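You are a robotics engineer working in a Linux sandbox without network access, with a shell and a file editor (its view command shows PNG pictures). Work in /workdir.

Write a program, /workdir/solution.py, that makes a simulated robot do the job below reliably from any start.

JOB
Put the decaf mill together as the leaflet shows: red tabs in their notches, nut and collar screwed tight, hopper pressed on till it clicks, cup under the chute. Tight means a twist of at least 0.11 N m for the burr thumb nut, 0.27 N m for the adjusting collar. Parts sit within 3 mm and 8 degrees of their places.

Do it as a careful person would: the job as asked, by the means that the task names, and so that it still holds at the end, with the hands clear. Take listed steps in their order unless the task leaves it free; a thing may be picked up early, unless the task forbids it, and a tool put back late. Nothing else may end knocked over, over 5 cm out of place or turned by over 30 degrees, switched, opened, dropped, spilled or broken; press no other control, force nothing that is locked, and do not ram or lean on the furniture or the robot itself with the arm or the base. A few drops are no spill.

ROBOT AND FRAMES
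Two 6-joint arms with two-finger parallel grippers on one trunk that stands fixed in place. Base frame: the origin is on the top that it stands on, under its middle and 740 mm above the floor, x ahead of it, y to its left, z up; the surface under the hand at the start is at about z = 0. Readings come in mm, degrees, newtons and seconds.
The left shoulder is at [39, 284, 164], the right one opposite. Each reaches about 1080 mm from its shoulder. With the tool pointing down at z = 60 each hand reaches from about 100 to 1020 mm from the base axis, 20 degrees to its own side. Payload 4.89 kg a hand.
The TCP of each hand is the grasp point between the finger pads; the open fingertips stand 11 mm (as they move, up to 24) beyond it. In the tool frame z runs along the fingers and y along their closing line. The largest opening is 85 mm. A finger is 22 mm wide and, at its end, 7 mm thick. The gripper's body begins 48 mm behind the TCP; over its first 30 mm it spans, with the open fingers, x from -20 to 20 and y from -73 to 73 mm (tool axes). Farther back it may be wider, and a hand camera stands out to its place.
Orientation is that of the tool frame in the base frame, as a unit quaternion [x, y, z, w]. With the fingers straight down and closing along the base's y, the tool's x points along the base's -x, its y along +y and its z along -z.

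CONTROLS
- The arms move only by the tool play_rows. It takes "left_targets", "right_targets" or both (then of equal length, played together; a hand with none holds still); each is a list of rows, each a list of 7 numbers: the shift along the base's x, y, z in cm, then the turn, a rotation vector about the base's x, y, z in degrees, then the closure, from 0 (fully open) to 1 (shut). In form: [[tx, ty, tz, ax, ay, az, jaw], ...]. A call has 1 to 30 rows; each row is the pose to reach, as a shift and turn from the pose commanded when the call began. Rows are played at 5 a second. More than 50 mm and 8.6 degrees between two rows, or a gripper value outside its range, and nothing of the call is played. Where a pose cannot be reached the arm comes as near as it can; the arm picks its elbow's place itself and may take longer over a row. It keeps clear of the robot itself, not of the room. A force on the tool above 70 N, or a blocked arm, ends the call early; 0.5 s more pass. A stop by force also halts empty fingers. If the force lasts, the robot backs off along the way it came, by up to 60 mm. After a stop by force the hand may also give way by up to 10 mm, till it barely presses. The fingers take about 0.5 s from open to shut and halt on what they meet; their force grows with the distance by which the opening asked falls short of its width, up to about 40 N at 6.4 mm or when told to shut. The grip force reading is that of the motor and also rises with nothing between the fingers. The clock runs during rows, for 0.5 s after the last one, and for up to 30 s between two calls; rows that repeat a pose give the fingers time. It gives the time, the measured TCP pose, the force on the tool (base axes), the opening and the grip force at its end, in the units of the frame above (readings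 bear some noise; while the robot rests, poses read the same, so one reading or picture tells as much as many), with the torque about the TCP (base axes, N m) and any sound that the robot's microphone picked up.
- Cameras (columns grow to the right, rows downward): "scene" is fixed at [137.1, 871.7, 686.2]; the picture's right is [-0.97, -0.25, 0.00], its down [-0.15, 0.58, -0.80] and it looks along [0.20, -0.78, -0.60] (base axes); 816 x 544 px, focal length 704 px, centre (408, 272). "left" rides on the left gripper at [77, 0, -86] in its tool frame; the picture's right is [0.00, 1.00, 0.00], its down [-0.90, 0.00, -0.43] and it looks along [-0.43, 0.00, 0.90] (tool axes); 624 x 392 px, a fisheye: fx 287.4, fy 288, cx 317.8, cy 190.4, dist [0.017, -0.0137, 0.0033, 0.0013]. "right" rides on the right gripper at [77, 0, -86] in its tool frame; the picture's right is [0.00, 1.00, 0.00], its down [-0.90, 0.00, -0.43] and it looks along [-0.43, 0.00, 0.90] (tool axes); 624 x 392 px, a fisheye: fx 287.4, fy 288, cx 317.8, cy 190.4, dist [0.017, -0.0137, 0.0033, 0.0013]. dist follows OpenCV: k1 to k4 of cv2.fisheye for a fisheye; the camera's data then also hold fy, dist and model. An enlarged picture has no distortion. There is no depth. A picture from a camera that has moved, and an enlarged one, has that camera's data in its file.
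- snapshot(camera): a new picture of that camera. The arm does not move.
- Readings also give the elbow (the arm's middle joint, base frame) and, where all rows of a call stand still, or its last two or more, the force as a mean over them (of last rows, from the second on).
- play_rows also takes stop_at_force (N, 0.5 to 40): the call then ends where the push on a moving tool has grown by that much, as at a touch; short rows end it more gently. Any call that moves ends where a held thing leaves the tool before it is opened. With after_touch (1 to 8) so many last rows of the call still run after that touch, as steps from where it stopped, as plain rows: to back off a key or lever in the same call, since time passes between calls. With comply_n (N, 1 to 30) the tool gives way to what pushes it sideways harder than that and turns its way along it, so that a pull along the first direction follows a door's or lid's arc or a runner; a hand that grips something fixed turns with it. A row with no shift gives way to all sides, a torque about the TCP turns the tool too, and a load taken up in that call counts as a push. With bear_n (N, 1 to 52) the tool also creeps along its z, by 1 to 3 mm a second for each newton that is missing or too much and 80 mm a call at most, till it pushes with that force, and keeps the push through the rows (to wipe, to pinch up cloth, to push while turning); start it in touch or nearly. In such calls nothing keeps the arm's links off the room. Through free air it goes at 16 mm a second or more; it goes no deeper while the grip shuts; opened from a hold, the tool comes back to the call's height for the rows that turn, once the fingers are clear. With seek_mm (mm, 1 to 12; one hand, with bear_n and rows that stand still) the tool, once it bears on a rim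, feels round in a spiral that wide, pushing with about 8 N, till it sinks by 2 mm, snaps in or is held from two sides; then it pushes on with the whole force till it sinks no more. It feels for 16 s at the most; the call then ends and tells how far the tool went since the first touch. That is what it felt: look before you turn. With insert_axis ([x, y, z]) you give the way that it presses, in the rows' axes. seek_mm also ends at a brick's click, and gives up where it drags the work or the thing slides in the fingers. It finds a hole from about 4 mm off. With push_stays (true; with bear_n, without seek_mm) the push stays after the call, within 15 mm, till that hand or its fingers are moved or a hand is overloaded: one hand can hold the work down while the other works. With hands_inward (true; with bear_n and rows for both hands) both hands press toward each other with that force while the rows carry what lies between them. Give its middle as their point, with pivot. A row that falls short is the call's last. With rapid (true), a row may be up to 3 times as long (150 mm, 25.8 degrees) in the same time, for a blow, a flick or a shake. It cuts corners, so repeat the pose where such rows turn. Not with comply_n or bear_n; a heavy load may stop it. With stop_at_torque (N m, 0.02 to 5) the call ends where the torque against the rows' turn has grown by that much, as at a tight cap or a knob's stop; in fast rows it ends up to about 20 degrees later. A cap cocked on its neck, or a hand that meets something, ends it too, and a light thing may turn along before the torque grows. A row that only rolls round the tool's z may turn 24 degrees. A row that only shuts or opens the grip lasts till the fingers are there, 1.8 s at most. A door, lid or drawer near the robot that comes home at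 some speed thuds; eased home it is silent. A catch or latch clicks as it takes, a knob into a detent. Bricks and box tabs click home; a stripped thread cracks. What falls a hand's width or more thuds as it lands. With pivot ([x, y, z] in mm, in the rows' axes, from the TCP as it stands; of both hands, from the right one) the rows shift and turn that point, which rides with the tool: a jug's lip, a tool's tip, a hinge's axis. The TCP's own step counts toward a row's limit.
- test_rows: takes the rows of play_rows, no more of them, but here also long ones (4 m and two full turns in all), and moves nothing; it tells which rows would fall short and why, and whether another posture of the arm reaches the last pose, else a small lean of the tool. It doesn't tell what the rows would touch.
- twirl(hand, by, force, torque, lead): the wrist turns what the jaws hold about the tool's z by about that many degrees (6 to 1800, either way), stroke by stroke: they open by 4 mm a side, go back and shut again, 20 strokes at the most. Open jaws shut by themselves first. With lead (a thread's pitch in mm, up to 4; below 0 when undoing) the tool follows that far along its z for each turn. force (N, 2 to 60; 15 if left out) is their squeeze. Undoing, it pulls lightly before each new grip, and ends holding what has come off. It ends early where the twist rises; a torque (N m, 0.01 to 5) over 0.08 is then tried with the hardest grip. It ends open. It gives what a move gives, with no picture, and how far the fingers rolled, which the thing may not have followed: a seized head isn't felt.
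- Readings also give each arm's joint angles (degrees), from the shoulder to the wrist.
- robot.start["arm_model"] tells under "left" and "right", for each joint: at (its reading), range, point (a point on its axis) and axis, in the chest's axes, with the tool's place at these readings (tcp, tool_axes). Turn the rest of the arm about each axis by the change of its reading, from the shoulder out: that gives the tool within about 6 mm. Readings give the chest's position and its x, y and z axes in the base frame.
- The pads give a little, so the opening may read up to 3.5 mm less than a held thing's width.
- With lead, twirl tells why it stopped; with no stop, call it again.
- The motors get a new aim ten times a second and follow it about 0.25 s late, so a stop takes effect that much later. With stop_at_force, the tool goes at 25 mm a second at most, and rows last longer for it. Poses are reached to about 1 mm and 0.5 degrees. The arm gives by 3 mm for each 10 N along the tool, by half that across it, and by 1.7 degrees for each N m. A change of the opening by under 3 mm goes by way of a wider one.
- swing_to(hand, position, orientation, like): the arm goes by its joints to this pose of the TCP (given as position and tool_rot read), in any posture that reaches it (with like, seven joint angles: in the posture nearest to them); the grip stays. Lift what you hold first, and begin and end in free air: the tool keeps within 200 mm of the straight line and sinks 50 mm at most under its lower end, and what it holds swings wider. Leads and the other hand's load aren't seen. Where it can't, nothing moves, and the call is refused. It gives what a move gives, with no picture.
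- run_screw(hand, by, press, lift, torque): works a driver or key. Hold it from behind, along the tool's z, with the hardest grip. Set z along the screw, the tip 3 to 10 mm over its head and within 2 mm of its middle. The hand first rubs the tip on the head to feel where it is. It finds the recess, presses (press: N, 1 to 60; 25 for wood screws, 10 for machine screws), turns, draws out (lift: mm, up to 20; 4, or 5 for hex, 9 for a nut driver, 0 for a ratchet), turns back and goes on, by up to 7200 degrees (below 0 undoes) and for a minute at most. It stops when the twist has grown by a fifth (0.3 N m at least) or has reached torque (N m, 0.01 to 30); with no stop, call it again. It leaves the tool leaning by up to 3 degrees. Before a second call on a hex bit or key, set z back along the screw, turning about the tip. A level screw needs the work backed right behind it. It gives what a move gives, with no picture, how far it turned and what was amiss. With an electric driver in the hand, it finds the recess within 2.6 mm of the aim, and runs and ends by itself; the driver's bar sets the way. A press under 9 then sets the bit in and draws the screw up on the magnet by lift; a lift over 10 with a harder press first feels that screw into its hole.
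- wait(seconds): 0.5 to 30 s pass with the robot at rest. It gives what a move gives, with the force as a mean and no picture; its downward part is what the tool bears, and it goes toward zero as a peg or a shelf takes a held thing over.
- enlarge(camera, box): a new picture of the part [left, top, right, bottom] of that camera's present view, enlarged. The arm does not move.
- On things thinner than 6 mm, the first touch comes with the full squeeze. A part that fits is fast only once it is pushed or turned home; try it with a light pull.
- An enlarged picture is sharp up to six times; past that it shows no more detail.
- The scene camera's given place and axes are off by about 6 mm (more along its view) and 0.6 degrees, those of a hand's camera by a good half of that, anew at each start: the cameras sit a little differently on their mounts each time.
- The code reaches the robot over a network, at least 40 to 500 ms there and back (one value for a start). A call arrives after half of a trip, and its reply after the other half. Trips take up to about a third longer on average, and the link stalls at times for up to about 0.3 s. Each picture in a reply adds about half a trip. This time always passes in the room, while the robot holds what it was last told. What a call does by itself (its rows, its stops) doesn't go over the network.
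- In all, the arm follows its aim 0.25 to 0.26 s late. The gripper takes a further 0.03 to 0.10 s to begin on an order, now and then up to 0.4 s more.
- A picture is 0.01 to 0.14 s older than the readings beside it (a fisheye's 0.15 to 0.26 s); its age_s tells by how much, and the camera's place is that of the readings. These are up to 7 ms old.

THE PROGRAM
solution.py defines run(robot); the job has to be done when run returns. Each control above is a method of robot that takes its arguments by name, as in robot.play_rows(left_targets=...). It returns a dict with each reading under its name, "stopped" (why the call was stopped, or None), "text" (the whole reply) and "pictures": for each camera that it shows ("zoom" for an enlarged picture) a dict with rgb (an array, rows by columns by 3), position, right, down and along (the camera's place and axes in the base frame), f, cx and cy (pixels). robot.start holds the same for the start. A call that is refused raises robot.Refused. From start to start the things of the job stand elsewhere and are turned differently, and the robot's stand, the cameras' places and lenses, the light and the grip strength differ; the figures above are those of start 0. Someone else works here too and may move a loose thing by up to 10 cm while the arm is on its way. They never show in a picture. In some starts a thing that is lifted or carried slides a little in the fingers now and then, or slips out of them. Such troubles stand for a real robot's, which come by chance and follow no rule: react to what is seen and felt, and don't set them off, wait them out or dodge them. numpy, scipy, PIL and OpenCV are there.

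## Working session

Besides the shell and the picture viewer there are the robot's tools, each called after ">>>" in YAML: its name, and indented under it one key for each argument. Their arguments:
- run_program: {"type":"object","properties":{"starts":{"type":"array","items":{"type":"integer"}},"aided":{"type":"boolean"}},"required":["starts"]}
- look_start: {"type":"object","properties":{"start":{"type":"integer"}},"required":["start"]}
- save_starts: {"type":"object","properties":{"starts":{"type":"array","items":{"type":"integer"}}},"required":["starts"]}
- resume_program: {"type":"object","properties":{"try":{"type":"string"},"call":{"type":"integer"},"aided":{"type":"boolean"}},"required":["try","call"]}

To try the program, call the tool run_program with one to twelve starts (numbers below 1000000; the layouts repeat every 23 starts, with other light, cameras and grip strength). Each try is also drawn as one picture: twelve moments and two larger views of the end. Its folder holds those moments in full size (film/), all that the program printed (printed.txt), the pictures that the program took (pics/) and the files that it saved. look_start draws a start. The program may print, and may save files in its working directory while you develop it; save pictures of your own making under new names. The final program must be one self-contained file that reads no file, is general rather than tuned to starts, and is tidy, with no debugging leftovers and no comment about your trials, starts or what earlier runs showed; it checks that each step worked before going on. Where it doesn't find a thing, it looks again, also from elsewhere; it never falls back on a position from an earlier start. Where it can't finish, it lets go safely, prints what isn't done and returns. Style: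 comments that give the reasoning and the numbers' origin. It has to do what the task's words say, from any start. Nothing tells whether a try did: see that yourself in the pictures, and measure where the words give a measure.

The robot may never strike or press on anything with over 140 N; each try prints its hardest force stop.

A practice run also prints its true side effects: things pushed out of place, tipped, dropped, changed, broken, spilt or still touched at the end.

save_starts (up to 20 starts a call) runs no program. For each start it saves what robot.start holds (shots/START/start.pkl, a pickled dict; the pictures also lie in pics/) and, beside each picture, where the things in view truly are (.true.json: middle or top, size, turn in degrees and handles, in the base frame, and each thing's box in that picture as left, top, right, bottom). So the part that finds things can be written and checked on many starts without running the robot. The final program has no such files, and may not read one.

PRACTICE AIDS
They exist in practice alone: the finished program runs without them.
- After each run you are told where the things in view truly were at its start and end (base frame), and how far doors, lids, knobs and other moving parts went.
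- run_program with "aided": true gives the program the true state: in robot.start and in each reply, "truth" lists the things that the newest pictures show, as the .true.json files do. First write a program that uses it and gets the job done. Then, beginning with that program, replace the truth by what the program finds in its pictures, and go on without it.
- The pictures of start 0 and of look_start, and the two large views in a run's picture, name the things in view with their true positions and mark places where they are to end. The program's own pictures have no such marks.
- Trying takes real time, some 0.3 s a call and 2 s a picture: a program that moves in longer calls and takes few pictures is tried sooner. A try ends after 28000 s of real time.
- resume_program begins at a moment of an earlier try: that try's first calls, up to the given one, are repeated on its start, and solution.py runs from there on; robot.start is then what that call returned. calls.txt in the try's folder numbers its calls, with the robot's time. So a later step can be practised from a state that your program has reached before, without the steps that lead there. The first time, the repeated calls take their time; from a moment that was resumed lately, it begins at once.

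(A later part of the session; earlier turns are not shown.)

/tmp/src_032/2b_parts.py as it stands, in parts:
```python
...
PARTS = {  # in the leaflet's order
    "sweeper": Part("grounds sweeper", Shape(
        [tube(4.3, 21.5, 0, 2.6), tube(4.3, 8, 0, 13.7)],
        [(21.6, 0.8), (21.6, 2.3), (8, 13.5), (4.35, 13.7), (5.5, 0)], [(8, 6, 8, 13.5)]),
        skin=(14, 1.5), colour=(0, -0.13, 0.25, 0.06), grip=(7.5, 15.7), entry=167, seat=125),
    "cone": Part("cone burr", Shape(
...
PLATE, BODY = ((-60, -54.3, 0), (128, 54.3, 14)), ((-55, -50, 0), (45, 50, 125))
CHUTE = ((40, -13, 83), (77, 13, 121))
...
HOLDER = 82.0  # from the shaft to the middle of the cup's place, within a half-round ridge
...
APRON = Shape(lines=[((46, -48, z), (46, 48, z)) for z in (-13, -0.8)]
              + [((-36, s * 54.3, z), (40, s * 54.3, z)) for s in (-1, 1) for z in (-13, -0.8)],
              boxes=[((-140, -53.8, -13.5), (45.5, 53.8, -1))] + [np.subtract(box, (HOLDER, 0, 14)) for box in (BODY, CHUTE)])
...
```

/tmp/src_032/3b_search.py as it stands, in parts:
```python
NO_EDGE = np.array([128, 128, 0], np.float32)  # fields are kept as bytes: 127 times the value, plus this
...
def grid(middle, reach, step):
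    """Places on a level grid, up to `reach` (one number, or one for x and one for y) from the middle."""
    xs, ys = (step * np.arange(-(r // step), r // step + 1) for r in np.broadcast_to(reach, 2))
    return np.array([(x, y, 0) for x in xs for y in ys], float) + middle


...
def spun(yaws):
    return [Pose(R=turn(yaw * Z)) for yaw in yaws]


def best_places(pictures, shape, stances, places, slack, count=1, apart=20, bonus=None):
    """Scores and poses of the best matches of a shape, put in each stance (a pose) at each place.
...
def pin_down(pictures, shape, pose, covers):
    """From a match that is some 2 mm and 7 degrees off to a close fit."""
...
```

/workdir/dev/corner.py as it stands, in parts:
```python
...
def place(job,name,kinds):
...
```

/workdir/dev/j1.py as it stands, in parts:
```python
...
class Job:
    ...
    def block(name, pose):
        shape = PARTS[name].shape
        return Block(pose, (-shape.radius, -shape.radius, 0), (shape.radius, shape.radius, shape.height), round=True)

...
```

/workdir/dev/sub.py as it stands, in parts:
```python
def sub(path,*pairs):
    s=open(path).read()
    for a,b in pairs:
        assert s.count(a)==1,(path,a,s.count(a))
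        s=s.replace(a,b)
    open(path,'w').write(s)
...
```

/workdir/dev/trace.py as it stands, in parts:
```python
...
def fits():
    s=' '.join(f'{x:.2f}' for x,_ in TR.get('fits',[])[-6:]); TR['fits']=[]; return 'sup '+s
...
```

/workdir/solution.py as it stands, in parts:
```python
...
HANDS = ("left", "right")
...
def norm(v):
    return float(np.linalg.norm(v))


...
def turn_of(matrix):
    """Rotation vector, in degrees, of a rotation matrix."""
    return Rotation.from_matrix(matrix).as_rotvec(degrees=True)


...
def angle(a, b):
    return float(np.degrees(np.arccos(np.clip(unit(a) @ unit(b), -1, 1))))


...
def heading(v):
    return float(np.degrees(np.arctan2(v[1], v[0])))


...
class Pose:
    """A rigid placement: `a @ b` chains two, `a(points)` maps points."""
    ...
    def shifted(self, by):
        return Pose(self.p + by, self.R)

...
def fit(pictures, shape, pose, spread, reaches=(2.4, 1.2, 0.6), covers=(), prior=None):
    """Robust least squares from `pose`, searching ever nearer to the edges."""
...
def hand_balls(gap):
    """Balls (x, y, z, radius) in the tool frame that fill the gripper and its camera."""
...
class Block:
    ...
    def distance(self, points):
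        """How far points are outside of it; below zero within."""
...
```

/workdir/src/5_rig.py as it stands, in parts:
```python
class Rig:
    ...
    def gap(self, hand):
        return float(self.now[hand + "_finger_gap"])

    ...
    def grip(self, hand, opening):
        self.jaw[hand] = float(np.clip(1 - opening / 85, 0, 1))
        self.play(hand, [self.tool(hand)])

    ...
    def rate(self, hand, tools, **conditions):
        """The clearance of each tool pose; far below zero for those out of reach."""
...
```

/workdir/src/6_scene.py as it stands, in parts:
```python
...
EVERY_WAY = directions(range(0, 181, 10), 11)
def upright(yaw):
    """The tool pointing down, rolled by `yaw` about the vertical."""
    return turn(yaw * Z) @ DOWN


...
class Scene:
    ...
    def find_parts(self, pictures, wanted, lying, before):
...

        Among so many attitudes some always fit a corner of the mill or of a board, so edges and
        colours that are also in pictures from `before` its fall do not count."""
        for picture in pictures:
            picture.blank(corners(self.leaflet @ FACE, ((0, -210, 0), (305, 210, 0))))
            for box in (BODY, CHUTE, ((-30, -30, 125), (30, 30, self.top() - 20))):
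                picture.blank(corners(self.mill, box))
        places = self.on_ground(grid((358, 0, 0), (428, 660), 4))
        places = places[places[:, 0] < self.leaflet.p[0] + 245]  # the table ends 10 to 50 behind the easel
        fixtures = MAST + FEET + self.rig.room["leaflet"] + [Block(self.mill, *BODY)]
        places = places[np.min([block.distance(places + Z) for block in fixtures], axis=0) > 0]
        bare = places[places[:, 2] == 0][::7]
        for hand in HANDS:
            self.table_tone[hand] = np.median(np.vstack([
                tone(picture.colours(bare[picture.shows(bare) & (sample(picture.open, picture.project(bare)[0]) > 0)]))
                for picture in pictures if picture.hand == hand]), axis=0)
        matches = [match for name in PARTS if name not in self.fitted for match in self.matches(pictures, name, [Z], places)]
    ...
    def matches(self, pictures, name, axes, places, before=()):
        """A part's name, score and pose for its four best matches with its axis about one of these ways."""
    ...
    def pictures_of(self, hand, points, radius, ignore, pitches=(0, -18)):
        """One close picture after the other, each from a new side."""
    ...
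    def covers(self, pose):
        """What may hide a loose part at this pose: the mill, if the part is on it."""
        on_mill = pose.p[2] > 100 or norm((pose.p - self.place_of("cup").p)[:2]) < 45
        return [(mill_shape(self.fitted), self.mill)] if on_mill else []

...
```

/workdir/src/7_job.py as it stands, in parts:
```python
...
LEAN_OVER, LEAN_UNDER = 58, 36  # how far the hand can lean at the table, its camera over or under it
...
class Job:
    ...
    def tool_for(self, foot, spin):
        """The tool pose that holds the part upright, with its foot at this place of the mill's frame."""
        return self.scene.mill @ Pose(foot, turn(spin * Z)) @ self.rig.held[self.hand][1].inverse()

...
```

```bash
cd /workdir && sed -n 1850,2111p solution.py
```

```text
                raise Trouble("the fingers met something on the way down")
            tool = rig.tool(hand).shifted(-1.2 * tool.axis)  # they touch the ground
        rig.settle(hand, tool)
        rig.grip(hand, 0)
        if not grasp.least - 3.5 < rig.gap(hand) < grasp.width + 3.5:
            raise Trouble(f"the fingers closed to {rig.gap(hand):.0f} mm, not {grasp.width:.0f}")
        held = rig.tool(hand).inverse() @ pose
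        if abs(held.axis[1]) < 0.3:  # the pads centre the part between them and set it square
            held = held.turned(swing(held.axis, held.axis * [1, 0, 1]), held(PARTS[name].middle))
            held = Pose(held.p * [1, 0, 1], held.R)
        rig.held[hand] = name, held
        scene.forget(name)
        return pose

    def lift(self):
        """Raise the held part clear of the table's things, or of the mill if it is over that."""
        rig, hand = self.rig, self.hand
        tool = rig.tool(hand)
        foot = (tool @ rig.held[hand][1]).p
        local = self.scene.mill.inverse()(foot)
        if foot[2] > 100 and norm(local[:2]) < 80:
            rig.glide(hand, tool.shifted(Z * max(self.scene.top() + 22 - foot[2], 1)), 8, stop_at_force=12)
        elif foot[2] < 70 and norm(local[:2] - (HOLDER, 0)) < 24:  # from under the chute
            rig.glide(hand, tool.shifted(Z * (PARTS["cup"].seat + RIDGE + 3 - foot[2])), 4)
            rig.glide(hand, rig.tool(hand).shifted(self.scene.mill.R[:, 0] * (HOLDER + 30 - local[0])), 8)
        elif rig.line(hand, tool.shifted(12 * unit(Z - tool.axis)), 6):  # a leaning hand also draws back
            raise Trouble("it does not come up")
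        rig.rise(hand)

    def look_in_hand(self):
        """See how the part sits in the fingers: as it was gripped, unless another pose, slid or
        swung between the pads, fits clearly better."""
        rig, hand = self.rig, self.hand
        name, held = rig.held[hand]
        part = PARTS[name]
        picture = rig.photo(hand, (rig.tool(hand) @ held)(part.middle), part.shape.span + 10)
        tool = picture.tool
        found = fit([picture], part.shape, tool @ held, [2, 2, 2, 1.5, 1.5, 0.01], (1.5, 1, 0.6))
        pads = Z * (tip_reach(rig.gap(hand)) - 6)
        stances = [tool @ held.turned(turn(swung * Y), pads) for swung in range(-30, 31, 3)]
        slides = np.array([(x, 0, z) for x in np.arange(-8, 8.1, 0.8) for z in np.arange(-6, 12.1, 1.5)]) @ tool.R.T
        for _, pose in best_places([picture], part.shape, stances, slides, 0.7, 3, 2):
            slid = fit([picture], part.shape, pose, [2, 2, 2, 2, 2, 0.01], (1.5, 1, 0.6))
            found = slid if slid.support > found.support + 0.08 else found
        if found.support < 0.8 * part.shape.clear:
            raise Trouble("it is not seen in the fingers")
        seen = tool.inverse() @ (name == "ring" and with_tabs_seen([picture], found.pose) or found.pose)
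        # One picture places it to a millimetre, and so did its grasp: where they agree, take the mean.
        agree = norm(seen.p - held.p) < 2.5 and norm(turn_of(seen.R @ held.R.T)) < 2
        rig.held[hand] = name, held.toward(seen, 0.5) if agree else seen

    @staticmethod
    def way_out(tool):
        return [tool.shifted(rise * Z - 25 * tool.axis) for rise in (0, 35, 70)]

    def let_go(self):
        """Open a little and draw the fingers back into free air."""
        rig, hand = self.rig, self.hand
        held, rig.held[hand] = rig.held[hand], None
        rig.grip(hand, min(max(rig.gap(hand), self.grasp.width if self.grasp else 0) + 8, 85))
        tool = rig.tool(hand)
        if tool.p[2] < rig.floor:
            rig.line(hand, self.way_out(tool)[0], 8)
        elif self.scene.mill and norm((tool.p - self.scene.mill.p)[:2]) < 80:
            top = max(self.scene.top(), (tool @ held[1]).p[2] + PARTS[held[0]].shape.height if held else 0)
            rig.glide(hand, tool.shifted(Z * max(top + 45 - tool.p[2], 1)), 8)
        rig.rise(hand)

    def free_spot(self, tool, size):
        """A roomy, level spot nearby for a part of this size. `tool` is the tool's pose when the
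        part rests on the origin; gives its pose at the spot."""
        rig, scene, hand = self.rig, self.scene, self.hand
        spots, rim = scene.on_ground(grid((330, 0, 0), (210, 350), 35)), circle(size + 18, 0, 12)
        spots = spots[[np.ptp(scene.on_ground(spot + rim)[:, 2]) == 0 and spot[2] < 10 for spot in spots]]
        space = np.min([block.distance(spots + 5 * Z) for block in MAST + FEET + sum(rig.room.values(), [])], axis=0)
        merit = np.minimum(space, 130) - np.linalg.norm(spots - rig.tool(hand).p, axis=1) / 10
        ranked = [spots[k] for k in np.argsort(-merit) if space[k] > size + 15]
        for enough in (14, 4):
            for spot in ranked:
                options = [Pose(spot) @ turned @ tool for turned in spun(range(0, 360, 30))]
                room = np.min([rig.rate(hand, [option.shifted(rise * Z) for option in options], partner=False, floor=-20,
                                        carried=hand_balls(rig.gap(hand) + 8)) for rise in (0, 50, 110)], axis=0)
                if room.max() > enough:
                    options = list(itertools.compress(options, room > enough))
                    return options[np.argmin(rig.effort(hand, options))]
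        raise Trouble("there is no free spot to put it down")

    def set_down(self):
        """Put the held part on a free spot of the table, turned toward upright as far as the
        hand can lean."""
        rig, scene, hand = self.rig, self.scene, self.hand
        name, held = rig.held[hand]
        part, tool = PARTS[name], rig.tool(hand)
        level = swing(tool.R[:, 1], tool.R[:, 1] * [1, 1, 0]) @ tool.R
        axis = level @ held.axis
        most = self.turning_over(name, axis) if angle(axis, Z) > STANDING else angle(axis, Z)
        ways = [turn(sign * share * level[:, 1]) @ level for share in np.linspace(0, most, 12) for sign in (-1, 1)]
        R = min((R for R in ways if angle(R[:, 2], -Z) < 1 + (LEAN_OVER if R[2, 0] > 0 else LEAN_UNDER) or R is ways[0]),
                key=lambda R: angle(R @ held.axis, Z) + angle(R[:, 2], -Z) / 20)
        goal = self.free_spot(Pose(part.shape.resting(R @ held.axis).p - R @ held.p, R), part.shape.span)
        rig.travel(hand, goal.shifted(16 * Z), [goal])
        rig.line(hand, goal.shifted(-8 * Z), 2, stop_at_force=3)
        pose = rig.tool(hand) @ held
        self.let_go()
        settled = Z if angle(pose.axis, Z) < 75 else unit(pose.axis * [1, 1, 0])
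        scene.note(name, part.shape.resting(settled).shifted(scene.on_ground(pose(part.middle)[None])[0]))

    # --- at the mill

    def foot(self):
        """Where the held part's foot is, in the mill's frame."""
        return (self.scene.mill.inverse() @ self.rig.tool(self.hand) @ self.rig.held[self.hand][1]).p

    def tool_for(self, foot, spin):
        """The tool pose that holds the part upright, with its foot at this place of the mill's frame."""
        return self.scene.mill @ Pose(foot, turn(spin * Z)) @ self.rig.held[self.hand][1].inverse()

    def set_in(self, name):
        """Lower the part into its place till it rests there, or on the start of its thread."""
        rig, scene, hand, part = self.rig, self.scene, self.hand, PARTS[name]
        height = scene.top() + 24
        for _ in range(3):
            # From 55 mm aside the camera looks past the part, nearly straight down on the seat.
            spins = np.array([0, 180]) if name == "ring" else np.arange(0, 360, 15)
            overs = [self.tool_for(height * Z, spin) for spin in spins]
            views = [over.shifted(15 * Z - 55 * unit(over.R[:, 0] * [1, 1, 0])) for over in overs]
            room = np.min([rig.rate(hand, tools, partner=False, ignore=("stack",)) for tools in
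                           (overs, views, [self.tool_for(part.entry * Z, spin) for spin in spins])], axis=0)
            if room.max() < 3:
                raise Trouble("it cannot be brought over the mill as it is held")
            # With the wrist near the middle of its range, it can turn both ways.
            best = np.argmax([min(clear, 16) - abs(joints_for(hand, over)[5]) / 30 if clear >= 3 else -99
                              for clear, over in zip(room, overs)])
            spin = spins[best]
            rig.travel(hand, views[best], [turned for way in (-90, 0, 90) for turned in [self.tool_for(part.seat * Z, spin + way)]])
            scene.look_at_mill(hand)
            rig.glide(hand, self.tool_for(height * Z, spin), 15)
            self.look_in_hand()
            if self.lower(name, spin):
                return
            self.lift()
        raise Trouble("it does not go into its place")

    def press(self, force, rows=8, **options):
        """Bear straight down; gives how far the part sank."""
        before = self.foot()[2]
        self.rig.bear(self.hand, force, [self.rig.tool(self.hand)] * rows, **options)
        return before - self.foot()[2]

    def holds(self):
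        """Whether the part withstands a light pull: 5 mm up would take some 15 N."""
        return bool(self.rig.line(self.hand, self.rig.tool(self.hand).shifted(5 * Z), 1, stop_at_force=4))

    def goes_in(self, name):
        """Bear down lightly till the part sinks no more; is it then where it should be?"""
        part = PARTS[name]
        goal = THREADS[name][0] if name in THREADS else part.seat + 3 * (name == "hopper")
        while self.press(7, int(np.clip(8 + self.foot()[2] - goal, 8, 30))) > 1 and self.foot()[2] > goal + 1:
            pass
        # A part that has missed its fit stands 4 mm too high at least; a threaded one only 2 to 3.
        return part.seat - 3.5 < self.foot()[2] < goal + 2.3 and (name not in THREADS or self.holds())

    def lower(self, name, spin):
        rig, hand, part = self.rig, self.hand, PARTS[name]
        if self.foot()[2] > 172 and part.entry < 160:  # a wide part first passes over the shaft
            rig.glide(hand, self.tool_for(171 * Z, spin), 8, stop_at_force=8)
        rig.line(hand, self.tool_for((part.entry + 4) * Z, spin), 5, stop_at_force=8)
        if self.foot()[2] > part.entry + 7:
            return False
        rig.settle(hand, self.tool_for((part.entry + 4) * Z, spin))
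        if name == "lid":  # at 3 mm a second, as a knock on its rim unlatches the hopper
            rig.line(hand, self.tool_for((part.seat - 1) * Z, spin), 0.6, stop_at_force=2)
        if self.goes_in(name):
            return True
        self.press(9, seek_mm=3)
        for way in (5, -10, 15, -20) if name == "ring" else ():  # its tabs may rest beside their notches
            if self.foot()[2] > part.seat + 2.3:
                tool, foot = rig.tool(hand), self.scene.mill(self.foot())
                rig.bear(hand, 5, [tool.turned(turn(degrees * Z), foot) for degrees in np.linspace(0, way, abs(way))])
        return self.goes_in(name)

    def drive_home(self, name):
        if name in THREADS:
            self.screw(name)
        for force in (12, 18, 24) if name in ("hopper", "lid") else ():
            if not self.rig.latched:
                self.press(force)
        if name == "hopper" and not self.rig.latched:
            raise Trouble("it does not click home")

    def click_again(self):
        """A push from aside can unlatch the hopper. Press it home with the fingertips: on its rim
        or, shut, on the knob of its lid."""
        rig, scene = self.rig, self.scene
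        opening = 0 if "lid" in scene.fitted else 68
        place = scene.mill.p + Z * (scene.top() + tip_reach(opening) + 12)
        hand, tool = max(((hand, Pose(place, upright(yaw))) for hand in HANDS for yaw in range(0, 360, 30)), key=lambda pair:
                         min(rig.rate(pair[0], [pair[1]], partner=False, ignore=("stack",))[0], 25) + (pair[0] == self.hand))
        rig.travel(hand, tool.shifted(30 * Z), [tool])
        rig.grip(hand, opening)
        rig.glide(hand, tool, 8, stop_at_force=5)
        rig.settle(hand, tool)
        rig.bear(hand, 13, [rig.tool(hand)] * 14)
        rig.glide(hand, tool.shifted(30 * Z), 8)

    def screw(self, name):
        rig, hand, part = self.rig, self.hand, PARTS[name]
        start, pitch, torque = THREADS[name]
        tool = rig.tool(hand)
        # The wrist turns about its own axis, which must be the thread's; else grip the part anew.
        true = Pose([*self.scene.mill.p[:2], self.foot()[2] + part.tips + tip_reach(part.width)],
                    swing(tool.axis, -Z) @ tool.R)
        if norm(true.p - tool.p) > 1.8 or angle(tool.axis, -Z) > 2:
            rig.grip(hand, part.width + 10)
            rig.glide(hand, true, 3)
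            rig.settle(hand, true)
        for _ in range(int((start - part.seat) / pitch / 2) + 3):
            stopped = rig.call("twirl", hand=hand, by=720, force=25, torque=torque, lead=pitch)
            rig.jaw[hand] = 1 - rig.gap(hand) / 85
            if "rose to the torque" in (stopped or ""):
                return
        raise Trouble("it does not come tight")

    # --- the cup

    def cup_route(self, hand, grip):
        """The best way to bring the cup under the chute, with the tool at `grip` in the cup's frame:
        its merit, the cup's spin, and the places in the mill's frame that its foot passes.

        It comes down beside the chute and goes in 3 mm over the holder's ridge, which is 5 mm under
        the chute's lip."""
        home, routes, tools = np.array([HOLDER, 0, PARTS["cup"].seat]), [], []
        over = home + (RIDGE + 3) * Z
        for aside, entry in itertools.product(range(-60, 61, 15), ((112, 0), (104, 30), (104, -30), (82, 46), (82, -46))):
            spin, way = aside - heading(-grip.axis), np.array([(*entry, 120), (*entry, 70), (*entry, over[2]), over, home])
            routes.append((-(abs(aside) + abs(entry[1])) / 40, spin, way))
            tools += [self.scene.mill @ Pose(foot, turn(spin * Z)) @ grip for foot in way]
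            tools += self.way_out(tools[-1])
        room = self.rig.rate(hand, tools, carried=hand_balls(PARTS["cup"].width + 8), partner=False, floor=0,
                             ignore=("cup",)).reshape(len(routes), -1).min(axis=1)
        return max(((merit + min(clear, 8) if clear > 1 else -np.inf, spin, way)
                    for (merit, spin, way), clear in zip(routes, room)), key=lambda route: route[0])

    def serve(self):
        rig, scene, hand = self.rig, self.scene, self.hand
        scene.look_at_holder(hand)
        self.look_in_hand()
        merit, spin, way = self.cup_route(hand, rig.held[hand][1].inverse())
        if merit == -np.inf:
            raise Trouble("it cannot be brought under the chute as it is held")
        rig.travel(hand, self.tool_for(way[0], spin), [self.tool_for(foot, spin) for foot in way])
        self.look_in_hand()
        for foot in way[1:4]:
            rig.glide(hand, self.tool_for(foot, spin), 5, stop_at_force=6)
        rig.settle(hand, self.tool_for(way[3], spin))
        rig.line(hand, self.tool_for(way[4] - 4 * Z, spin), 1.5, stop_at_force=3)
        if self.foot()[2] > way[4][2] + 0.7 * RIDGE:  # it stands on the ridge
            self.press(8, seek_mm=4)


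def run(robot):
    Job(robot).run()
```

```bash
cd /workdir && awk 'length>120 {print FILENAME": "FNR": "length": "$0}' src/*.py; cat dev/sub.py; ls runs | tail -5; df -h /workdir | tail -1; free -m
```

```text
src/2b_parts.py: 78: 126:               boxes=[((-140, -53.8, -13.5), (45.5, 53.8, -1))] + [np.subtract(box, (HOLDER, 0, 14)) for box in (BODY, CHUTE)])
src/3b_search.py: 46: 122:             sums = read.reshape(len(here), -1).astype(np.float32) @ weights.reshape(-1, 2) - NO_EDGE @ weights.sum(axis=0)
src/5_rig.py: 81: 128:         return {hand + "_targets": [[*((pose.p - start.p) / 10).tolist(), *turn_of(pose.R @ start.R.T).tolist(), self.jaw[hand]]
src/5_rig.py: 219: 121:             target = branch[-1] + (target - branch[-1]) * min(1, self.random.uniform(10, 60) / norm(target - branch[-1]))
src/5_rig.py: 261: 122:                           for pan in range(-150, 151, 15) for lean, bend in ((-15, 95), (-35, 105), (-25, 60), (-5, 25))],
src/5_rig.py: 284: 121:         tools = [tool.shifted(shift) for slant in slants for shift in (slant / 2, slant, slant + 30 * Z, slant + 60 * Z)]
src/6_scene.py: 217: 125:         matches = [match for name in PARTS if name not in self.fitted for match in self.matches(pictures, name, [Z], places)]
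src/6_scene.py: 308: 125:             fits.append(max((fit([picture], shape, best_places([picture], shape, [self.mill], across + depth * ray, 1)[0][1],
src/6_scene.py: 335: 126:         rest = min(block.distance(hull).min() for thing, blocks in self.rig.room.items() if thing != name for block in blocks)
src/6_scene.py: 363: 126:         found = best_places(pictures, part.shape, map(part.shape.resting, EVERY_WAY), places, slack, 6 * len(pictures) - 6, 7)
src/6_scene.py: 370: 127:         found = max((pin_down(pictures, part.shape, pose, self.covers(pose)) for pose in poses), key=lambda match: match.merit)
src/6_scene.py: 380: 125:         source = self.pictures_of(hand, guess(part.skin + Z), field, (name, "stack"), (-18,) if name == "ring" else (0, -18))
src/6_scene.py: 414: 134:         rough = [self.mill] + [pose for _, pose in best_places(pictures[:1], seat, [self.mill], grid((0, 0, 0), 9, 0.7), 0.6, 3, 1.3)]
src/6_scene.py: 434: 128:         rough = best_places([picture], APRON, [place @ turned for turned in spun(range(-4, 5))], grid((0, 0, 0), 8, 1), 1)[0][1]
src/6_scene.py: 446: 129:         picture = next(self.pictures_of(hand, place(part.skin + Z * part.middle), part.shape.span + 16, ("stack", name), (-12,)))
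src/6_scene.py: 463: 125:         astray = np.vstack([grid(place.p * [1, 1, 0] + z * Z, 48, 3) for z in np.arange(min(125, part.seat), part.entry, 6)])
src/7_job.py: 36: 121:         clear = np.min([block.distance(tips - backs[:, None, None] * tool.axis).min(axis=1) for block in ground], axis=0)
src/7_job.py: 227: 127:                 8 * np.exp(-norm(turn_of(pose.R @ grasp.local.R @ R.T)) / 40) for hand, R in self.failed if hand == grasp.hand)
src/7_job.py: 235: 122:                 around = {"carried": hand_balls(grasp.opening), "ignore": (name, "stack") if pose.p[2] > 100 else (name,)}
src/7_job.py: 353: 121:                 room = np.min([rig.rate(hand, [option.shifted(rise * Z) for option in options], partner=False, floor=-20,
src/7_job.py: 370: 121:         R = min((R for R in ways if angle(R[:, 2], -Z) < 1 + (LEAN_OVER if R[2, 0] > 0 else LEAN_UNDER) or R is ways[0]),
src/7_job.py: 407: 132:             rig.travel(hand, views[best], [turned for way in (-90, 0, 90) for turned in [self.tool_for(part.seat * Z, spin + way)]])
src/7_job.py: 469: 125:         hand, tool = max(((hand, Pose(place, upright(yaw))) for hand in HANDS for yaw in range(0, 360, 30)), key=lambda pair:
src/7_job.py: 470: 125:                          min(rig.rate(pair[0], [pair[1]], partner=False, ignore=("stack",))[0], 25) + (pair[0] == self.hand))
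src/7_job.py: 506: 122:         for aside, entry in itertools.product(range(-60, 61, 15), ((112, 0), (104, 30), (104, -30), (82, 46), (82, -46))):
src/7_job.py: 507: 123:             spin, way = aside - heading(-grip.axis), np.array([(*entry, 120), (*entry, 70), (*entry, over[2]), over, home])
def sub(path,*pairs):
    s=open(path).read()
    for a,b in pairs:
        assert s.count(a)==1,(path,a,s.count(a))
        s=s.replace(a,b)
    open(path,'w').write(s)
def between(path,a,b):
    s=open(path).read(); i=s.index(a); return s[i:s.index(b,i)] if b else s[i:]
035_start20
035_start4
035_start5
035_start7
035_start9
/dev/vda        252G  4.7G   77G   6% /
               total        used        free      shared  buff/cache   available
Mem:            3984         343        3389          13         491        3641
Swap:              0           0           0
```

```bash
cd /workdir && cp solution.py /tmp/before.py && python3 - <<'P'
import sys; sys.path.insert(0,'dev')
from sub import sub
sub('src/2b_parts.py',
("boxes=[((-140, -53.8, -13.5), (45.5, 53.8, -1))] + [np.subtract(box, (HOLDER, 0, 14)) for box in (BODY, CHUTE)])",
 "boxes=[((-140, -53.8, -13.5), (45.5, 53.8, -1))]\n              + [np.subtract(box, (HOLDER, 0, 14)) for box in (BODY, CHUTE)])"))
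sub('src/3b_search.py',
("            sums = read.reshape(len(here), -1).astype(np.float32) @ weights.reshape(-1, 2) - NO_EDGE @ weights.sum(axis=0)",
 "            sums = (read.reshape(len(here), -1).astype(np.float32) @ weights.reshape(-1, 2)\n                    - NO_EDGE @ weights.sum(axis=0))"))
sub('src/5_rig.py',
("""        return {hand + "_targets": [[*((pose.p - start.p) / 10).tolist(), *turn_of(pose.R @ start.R.T).tolist(), self.jaw[hand]]
                                    for pose in poses]}""",
"""        return {hand + "_targets": [[*((pose.p - start.p) / 10).tolist(), *turn_of(pose.R @ start.R.T).tolist(),
                                     self.jaw[hand]] for pose in poses]}"""),
("            target = branch[-1] + (target - branch[-1]) * min(1, self.random.uniform(10, 60) / norm(target - branch[-1]))",
 "            reach = target - branch[-1]\n            target = branch[-1] + reach * min(1, self.random.uniform(10, 60) / norm(reach))"),
("""                          for pan in range(-150, 151, 15) for lean, bend in ((-15, 95), (-35, 105), (-25, 60), (-5, 25))],
                         float)""",
"""                          for pan in range(-150, 151, 15)
                          for lean, bend in ((-15, 95), (-35, 105), (-25, 60), (-5, 25))], float)"""),
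("        tools = [tool.shifted(shift) for slant in slants for shift in (slant / 2, slant, slant + 30 * Z, slant + 60 * Z)]",
 "        tools = [tool.shifted(shift) for slant in slants\n                 for shift in (slant / 2, slant, slant + 30 * Z, slant + 60 * Z)]"))
sub('src/6_scene.py',
("        matches = [match for name in PARTS if name not in self.fitted for match in self.matches(pictures, name, [Z], places)]",
 "        matches = [match for name in PARTS if name not in self.fitted\n                   for match in self.matches(pictures, name, [Z], places)]"),
("""            fits.append(max((fit([picture], shape, best_places([picture], shape, [self.mill], across + depth * ray, 1)[0][1],
                                 [5, 5, 5, 0.01, 0.01, 2], (1.5, 1, 0.6)) for depth in range(-18, 19, 6)),
                            key=lambda found: found.merit))""",
"""            rough = [best_places([picture], shape, [self.mill], across + depth * ray, 1)[0][1]
                     for depth in range(-18, 19, 6)]
            fits.append(max((fit([picture], shape, pose, [5, 5, 5, 0.01, 0.01, 2], (1.5, 1, 0.6)) for pose in rough),
                            key=lambda found: found.merit))"""),
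("        rest = min(block.distance(hull).min() for thing, blocks in self.rig.room.items() if thing != name for block in blocks)",
 "        rest = min(block.distance(hull).min()\n                   for thing, blocks in self.rig.room.items() if thing != name for block in blocks)"),
("        found = best_places(pictures, part.shape, map(part.shape.resting, EVERY_WAY), places, slack, 6 * len(pictures) - 6, 7)",
 "        found = best_places(pictures, part.shape, map(part.shape.resting, EVERY_WAY), places, slack,\n                            6 * len(pictures) - 6, 7)"),
("        found = max((pin_down(pictures, part.shape, pose, self.covers(pose)) for pose in poses), key=lambda match: match.merit)",
 "        found = max((pin_down(pictures, part.shape, pose, self.covers(pose)) for pose in poses),\n                    key=lambda match: match.merit)"),
("""        source = self.pictures_of(hand, guess(part.skin + Z), field, (name, "stack"), (-18,) if name == "ring" else (0, -18))""",
 """        source = self.pictures_of(hand, guess(part.skin + Z), field, (name, "stack"),\n                                  (-18,) if name == "ring" else (0, -18))"""),
("        rough = [self.mill] + [pose for _, pose in best_places(pictures[:1], seat, [self.mill], grid((0, 0, 0), 9, 0.7), 0.6, 3, 1.3)]",
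 "        rough = [self.mill] + [pose for _, pose in\n                               best_places(pictures[:1], seat, [self.mill], grid((0, 0, 0), 9, 0.7), 0.6, 3, 1.3)]"),
("        rough = best_places([picture], APRON, [place @ turned for turned in spun(range(-4, 5))], grid((0, 0, 0), 8, 1), 1)[0][1]",
 "        rough = best_places([picture], APRON, [place @ turned for turned in spun(range(-4, 5))],\n                            grid((0, 0, 0), 8, 1), 1)[0][1]"),
("""        picture = next(self.pictures_of(hand, place(part.skin + Z * part.middle), part.shape.span + 16, ("stack", name), (-12,)))""",
 """        picture = next(self.pictures_of(hand, place(part.skin + Z * part.middle), part.shape.span + 16,\n                                        ("stack", name), (-12,)))"""),
("        astray = np.vstack([grid(place.p * [1, 1, 0] + z * Z, 48, 3) for z in np.arange(min(125, part.seat), part.entry, 6)])",
 "        astray = np.vstack([grid(place.p * [1, 1, 0] + z * Z, 48, 3)\n                            for z in np.arange(min(125, part.seat), part.entry, 6)])"),
("# the table ends 10 to 50 behind the easel","# the easel and the strip of table behind it"))
sub('src/7_job.py',
("        clear = np.min([block.distance(tips - backs[:, None, None] * tool.axis).min(axis=1) for block in ground], axis=0)",
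 "        clear = np.min([block.distance(tips - backs[:, None, None] * tool.axis).min(axis=1)\n                        for block in ground], axis=0)"),
("                8 * np.exp(-norm(turn_of(pose.R @ grasp.local.R @ R.T)) / 40) for hand, R in self.failed if hand == grasp.hand)",
 "                8 * np.exp(-norm(turn_of(pose.R @ grasp.local.R @ R.T)) / 40)\n                for hand, R in self.failed if hand == grasp.hand)"),
("""                around = {"carried": hand_balls(grasp.opening), "ignore": (name, "stack") if pose.p[2] > 100 else (name,)}""",
 """                around = {"carried": hand_balls(grasp.opening),\n                          "ignore": (name, "stack") if pose.p[2] > 100 else (name,)}"""),
("""                room = np.min([rig.rate(hand, [option.shifted(rise * Z) for option in options], partner=False, floor=-20,
                                        carried=hand_balls(rig.gap(hand) + 8)) for rise in (0, 50, 110)], axis=0)""",
"""                room = np.min([rig.rate(hand, [option.shifted(rise * Z) for option in options], partner=False,
                                        floor=-20, carried=hand_balls(rig.gap(hand) + 8))
                               for rise in (0, 50, 110)], axis=0)"""),
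("""        R = min((R for R in ways if angle(R[:, 2], -Z) < 1 + (LEAN_OVER if R[2, 0] > 0 else LEAN_UNDER) or R is ways[0]),""",
 """        R = min((R for R in ways\n                 if angle(R[:, 2], -Z) < 1 + (LEAN_OVER if R[2, 0] > 0 else LEAN_UNDER) or R is ways[0]),"""),
("[turned for way in (-90, 0, 90) for turned in [self.tool_for(part.seat * Z, spin + way)]]","[self.tool_for(part.seat * Z, spin + way) for way in (-90, 0, 90)]"),
("""        hand, tool = max(((hand, Pose(place, upright(yaw))) for hand in HANDS for yaw in range(0, 360, 30)), key=lambda pair:
                         min(rig.rate(pair[0], [pair[1]], partner=False, ignore=("stack",))[0], 25) + (pair[0] == self.hand))""",
"""        ways = [(hand, Pose(place, upright(yaw))) for hand in HANDS for yaw in range(0, 360, 30)]
        merit = [min(rig.rate(hand, [tool], partner=False, ignore=("stack",))[0], 25) + (hand == self.hand)
                 for hand, tool in ways]
        hand, tool = ways[np.argmax(merit)]"""),
("""        for aside, entry in itertools.product(range(-60, 61, 15), ((112, 0), (104, 30), (104, -30), (82, 46), (82, -46))):
            spin, way = aside - heading(-grip.axis), np.array([(*entry, 120), (*entry, 70), (*entry, over[2]), over, home])
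""",
"""        entries = (112, 0), (104, 30), (104, -30), (82, 46), (82, -46)
        for aside, entry in itertools.product(range(-60, 61, 15), entries):
            spin = aside - heading(-grip.axis)
            way = np.array([(*entry, 120), (*entry, 70), (*entry, over[2]), over, home])
"""))
P
dev/build.sh; awk 'length>120' solution.py | wc -l
python3 - <<'P'
import ast,difflib
a=ast.unparse(ast.parse(open('/tmp/before.py').read())).splitlines(); b=ast.unparse(ast.parse(open('/workdir/solution.py').read())).splitlines()
print('\n'.join(l for l in difflib.unified_diff(a,b,lineterm='',n=0)))
P
python3 -m pyflakes solution.py 2>&1 | head; md5sum solution.py; rm -rf /tmp/src_036; cp -r src /tmp/src_036; cp solution.py dev/solution_036.py
```

```text
0
--- 
+++ 
@@ -799 +799,2 @@
-            target = branch[-1] + (target - branch[-1]) * min(1, self.random.uniform(10, 60) / norm(target - branch[-1]))
+            reach = target - branch[-1]
+            target = branch[-1] + reach * min(1, self.random.uniform(10, 60) / norm(reach))
@@ -1177 +1178,2 @@
-            fits.append(max((fit([picture], shape, best_places([picture], shape, [self.mill], across + depth * ray, 1)[0][1], [5, 5, 5, 0.01, 0.01, 2], (1.5, 1, 0.6)) for depth in range(-18, 19, 6)), key=lambda found: found.merit))
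+            rough = [best_places([picture], shape, [self.mill], across + depth * ray, 1)[0][1] for depth in range(-18, 19, 6)]
+            fits.append(max((fit([picture], shape, pose, [5, 5, 5, 0.01, 0.01, 2], (1.5, 1, 0.6)) for pose in rough), key=lambda found: found.merit))
@@ -1725 +1727 @@
-            rig.travel(hand, views[best], [turned for way in (-90, 0, 90) for turned in [self.tool_for(part.seat * Z, spin + way)]])
+            rig.travel(hand, views[best], [self.tool_for(part.seat * Z, spin + way) for way in (-90, 0, 90)])
@@ -1786 +1788,3 @@
-        hand, tool = max(((hand, Pose(place, upright(yaw))) for hand in HANDS for yaw in range(0, 360, 30)), key=lambda pair: min(rig.rate(pair[0], [pair[1]], partner=False, ignore=('stack',))[0], 25) + (pair[0] == self.hand))
+        ways = [(hand, Pose(place, upright(yaw))) for hand in HANDS for yaw in range(0, 360, 30)]
+        merit = [min(rig.rate(hand, [tool], partner=False, ignore=('stack',))[0], 25) + (hand == self.hand) for hand, tool in ways]
+        hand, tool = ways[np.argmax(merit)]
@@ -1818,2 +1822,4 @@
-        for aside, entry in itertools.product(range(-60, 61, 15), ((112, 0), (104, 30), (104, -30), (82, 46), (82, -46))):
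-            spin, way = (aside - heading(-grip.axis), np.array([(*entry, 120), (*entry, 70), (*entry, over[2]), over, home]))
+        entries = ((112, 0), (104, 30), (104, -30), (82, 46), (82, -46))
+        for aside, entry in itertools.product(range(-60, 61, 15), entries):
+            spin = aside - heading(-grip.axis)
+            way = np.array([(*entry, 120), (*entry, 70), (*entry, over[2]), over, home])
python3.13: No module named pyflakes
e994ffeaf82d1de96e261dcde709cf90  solution.py
```

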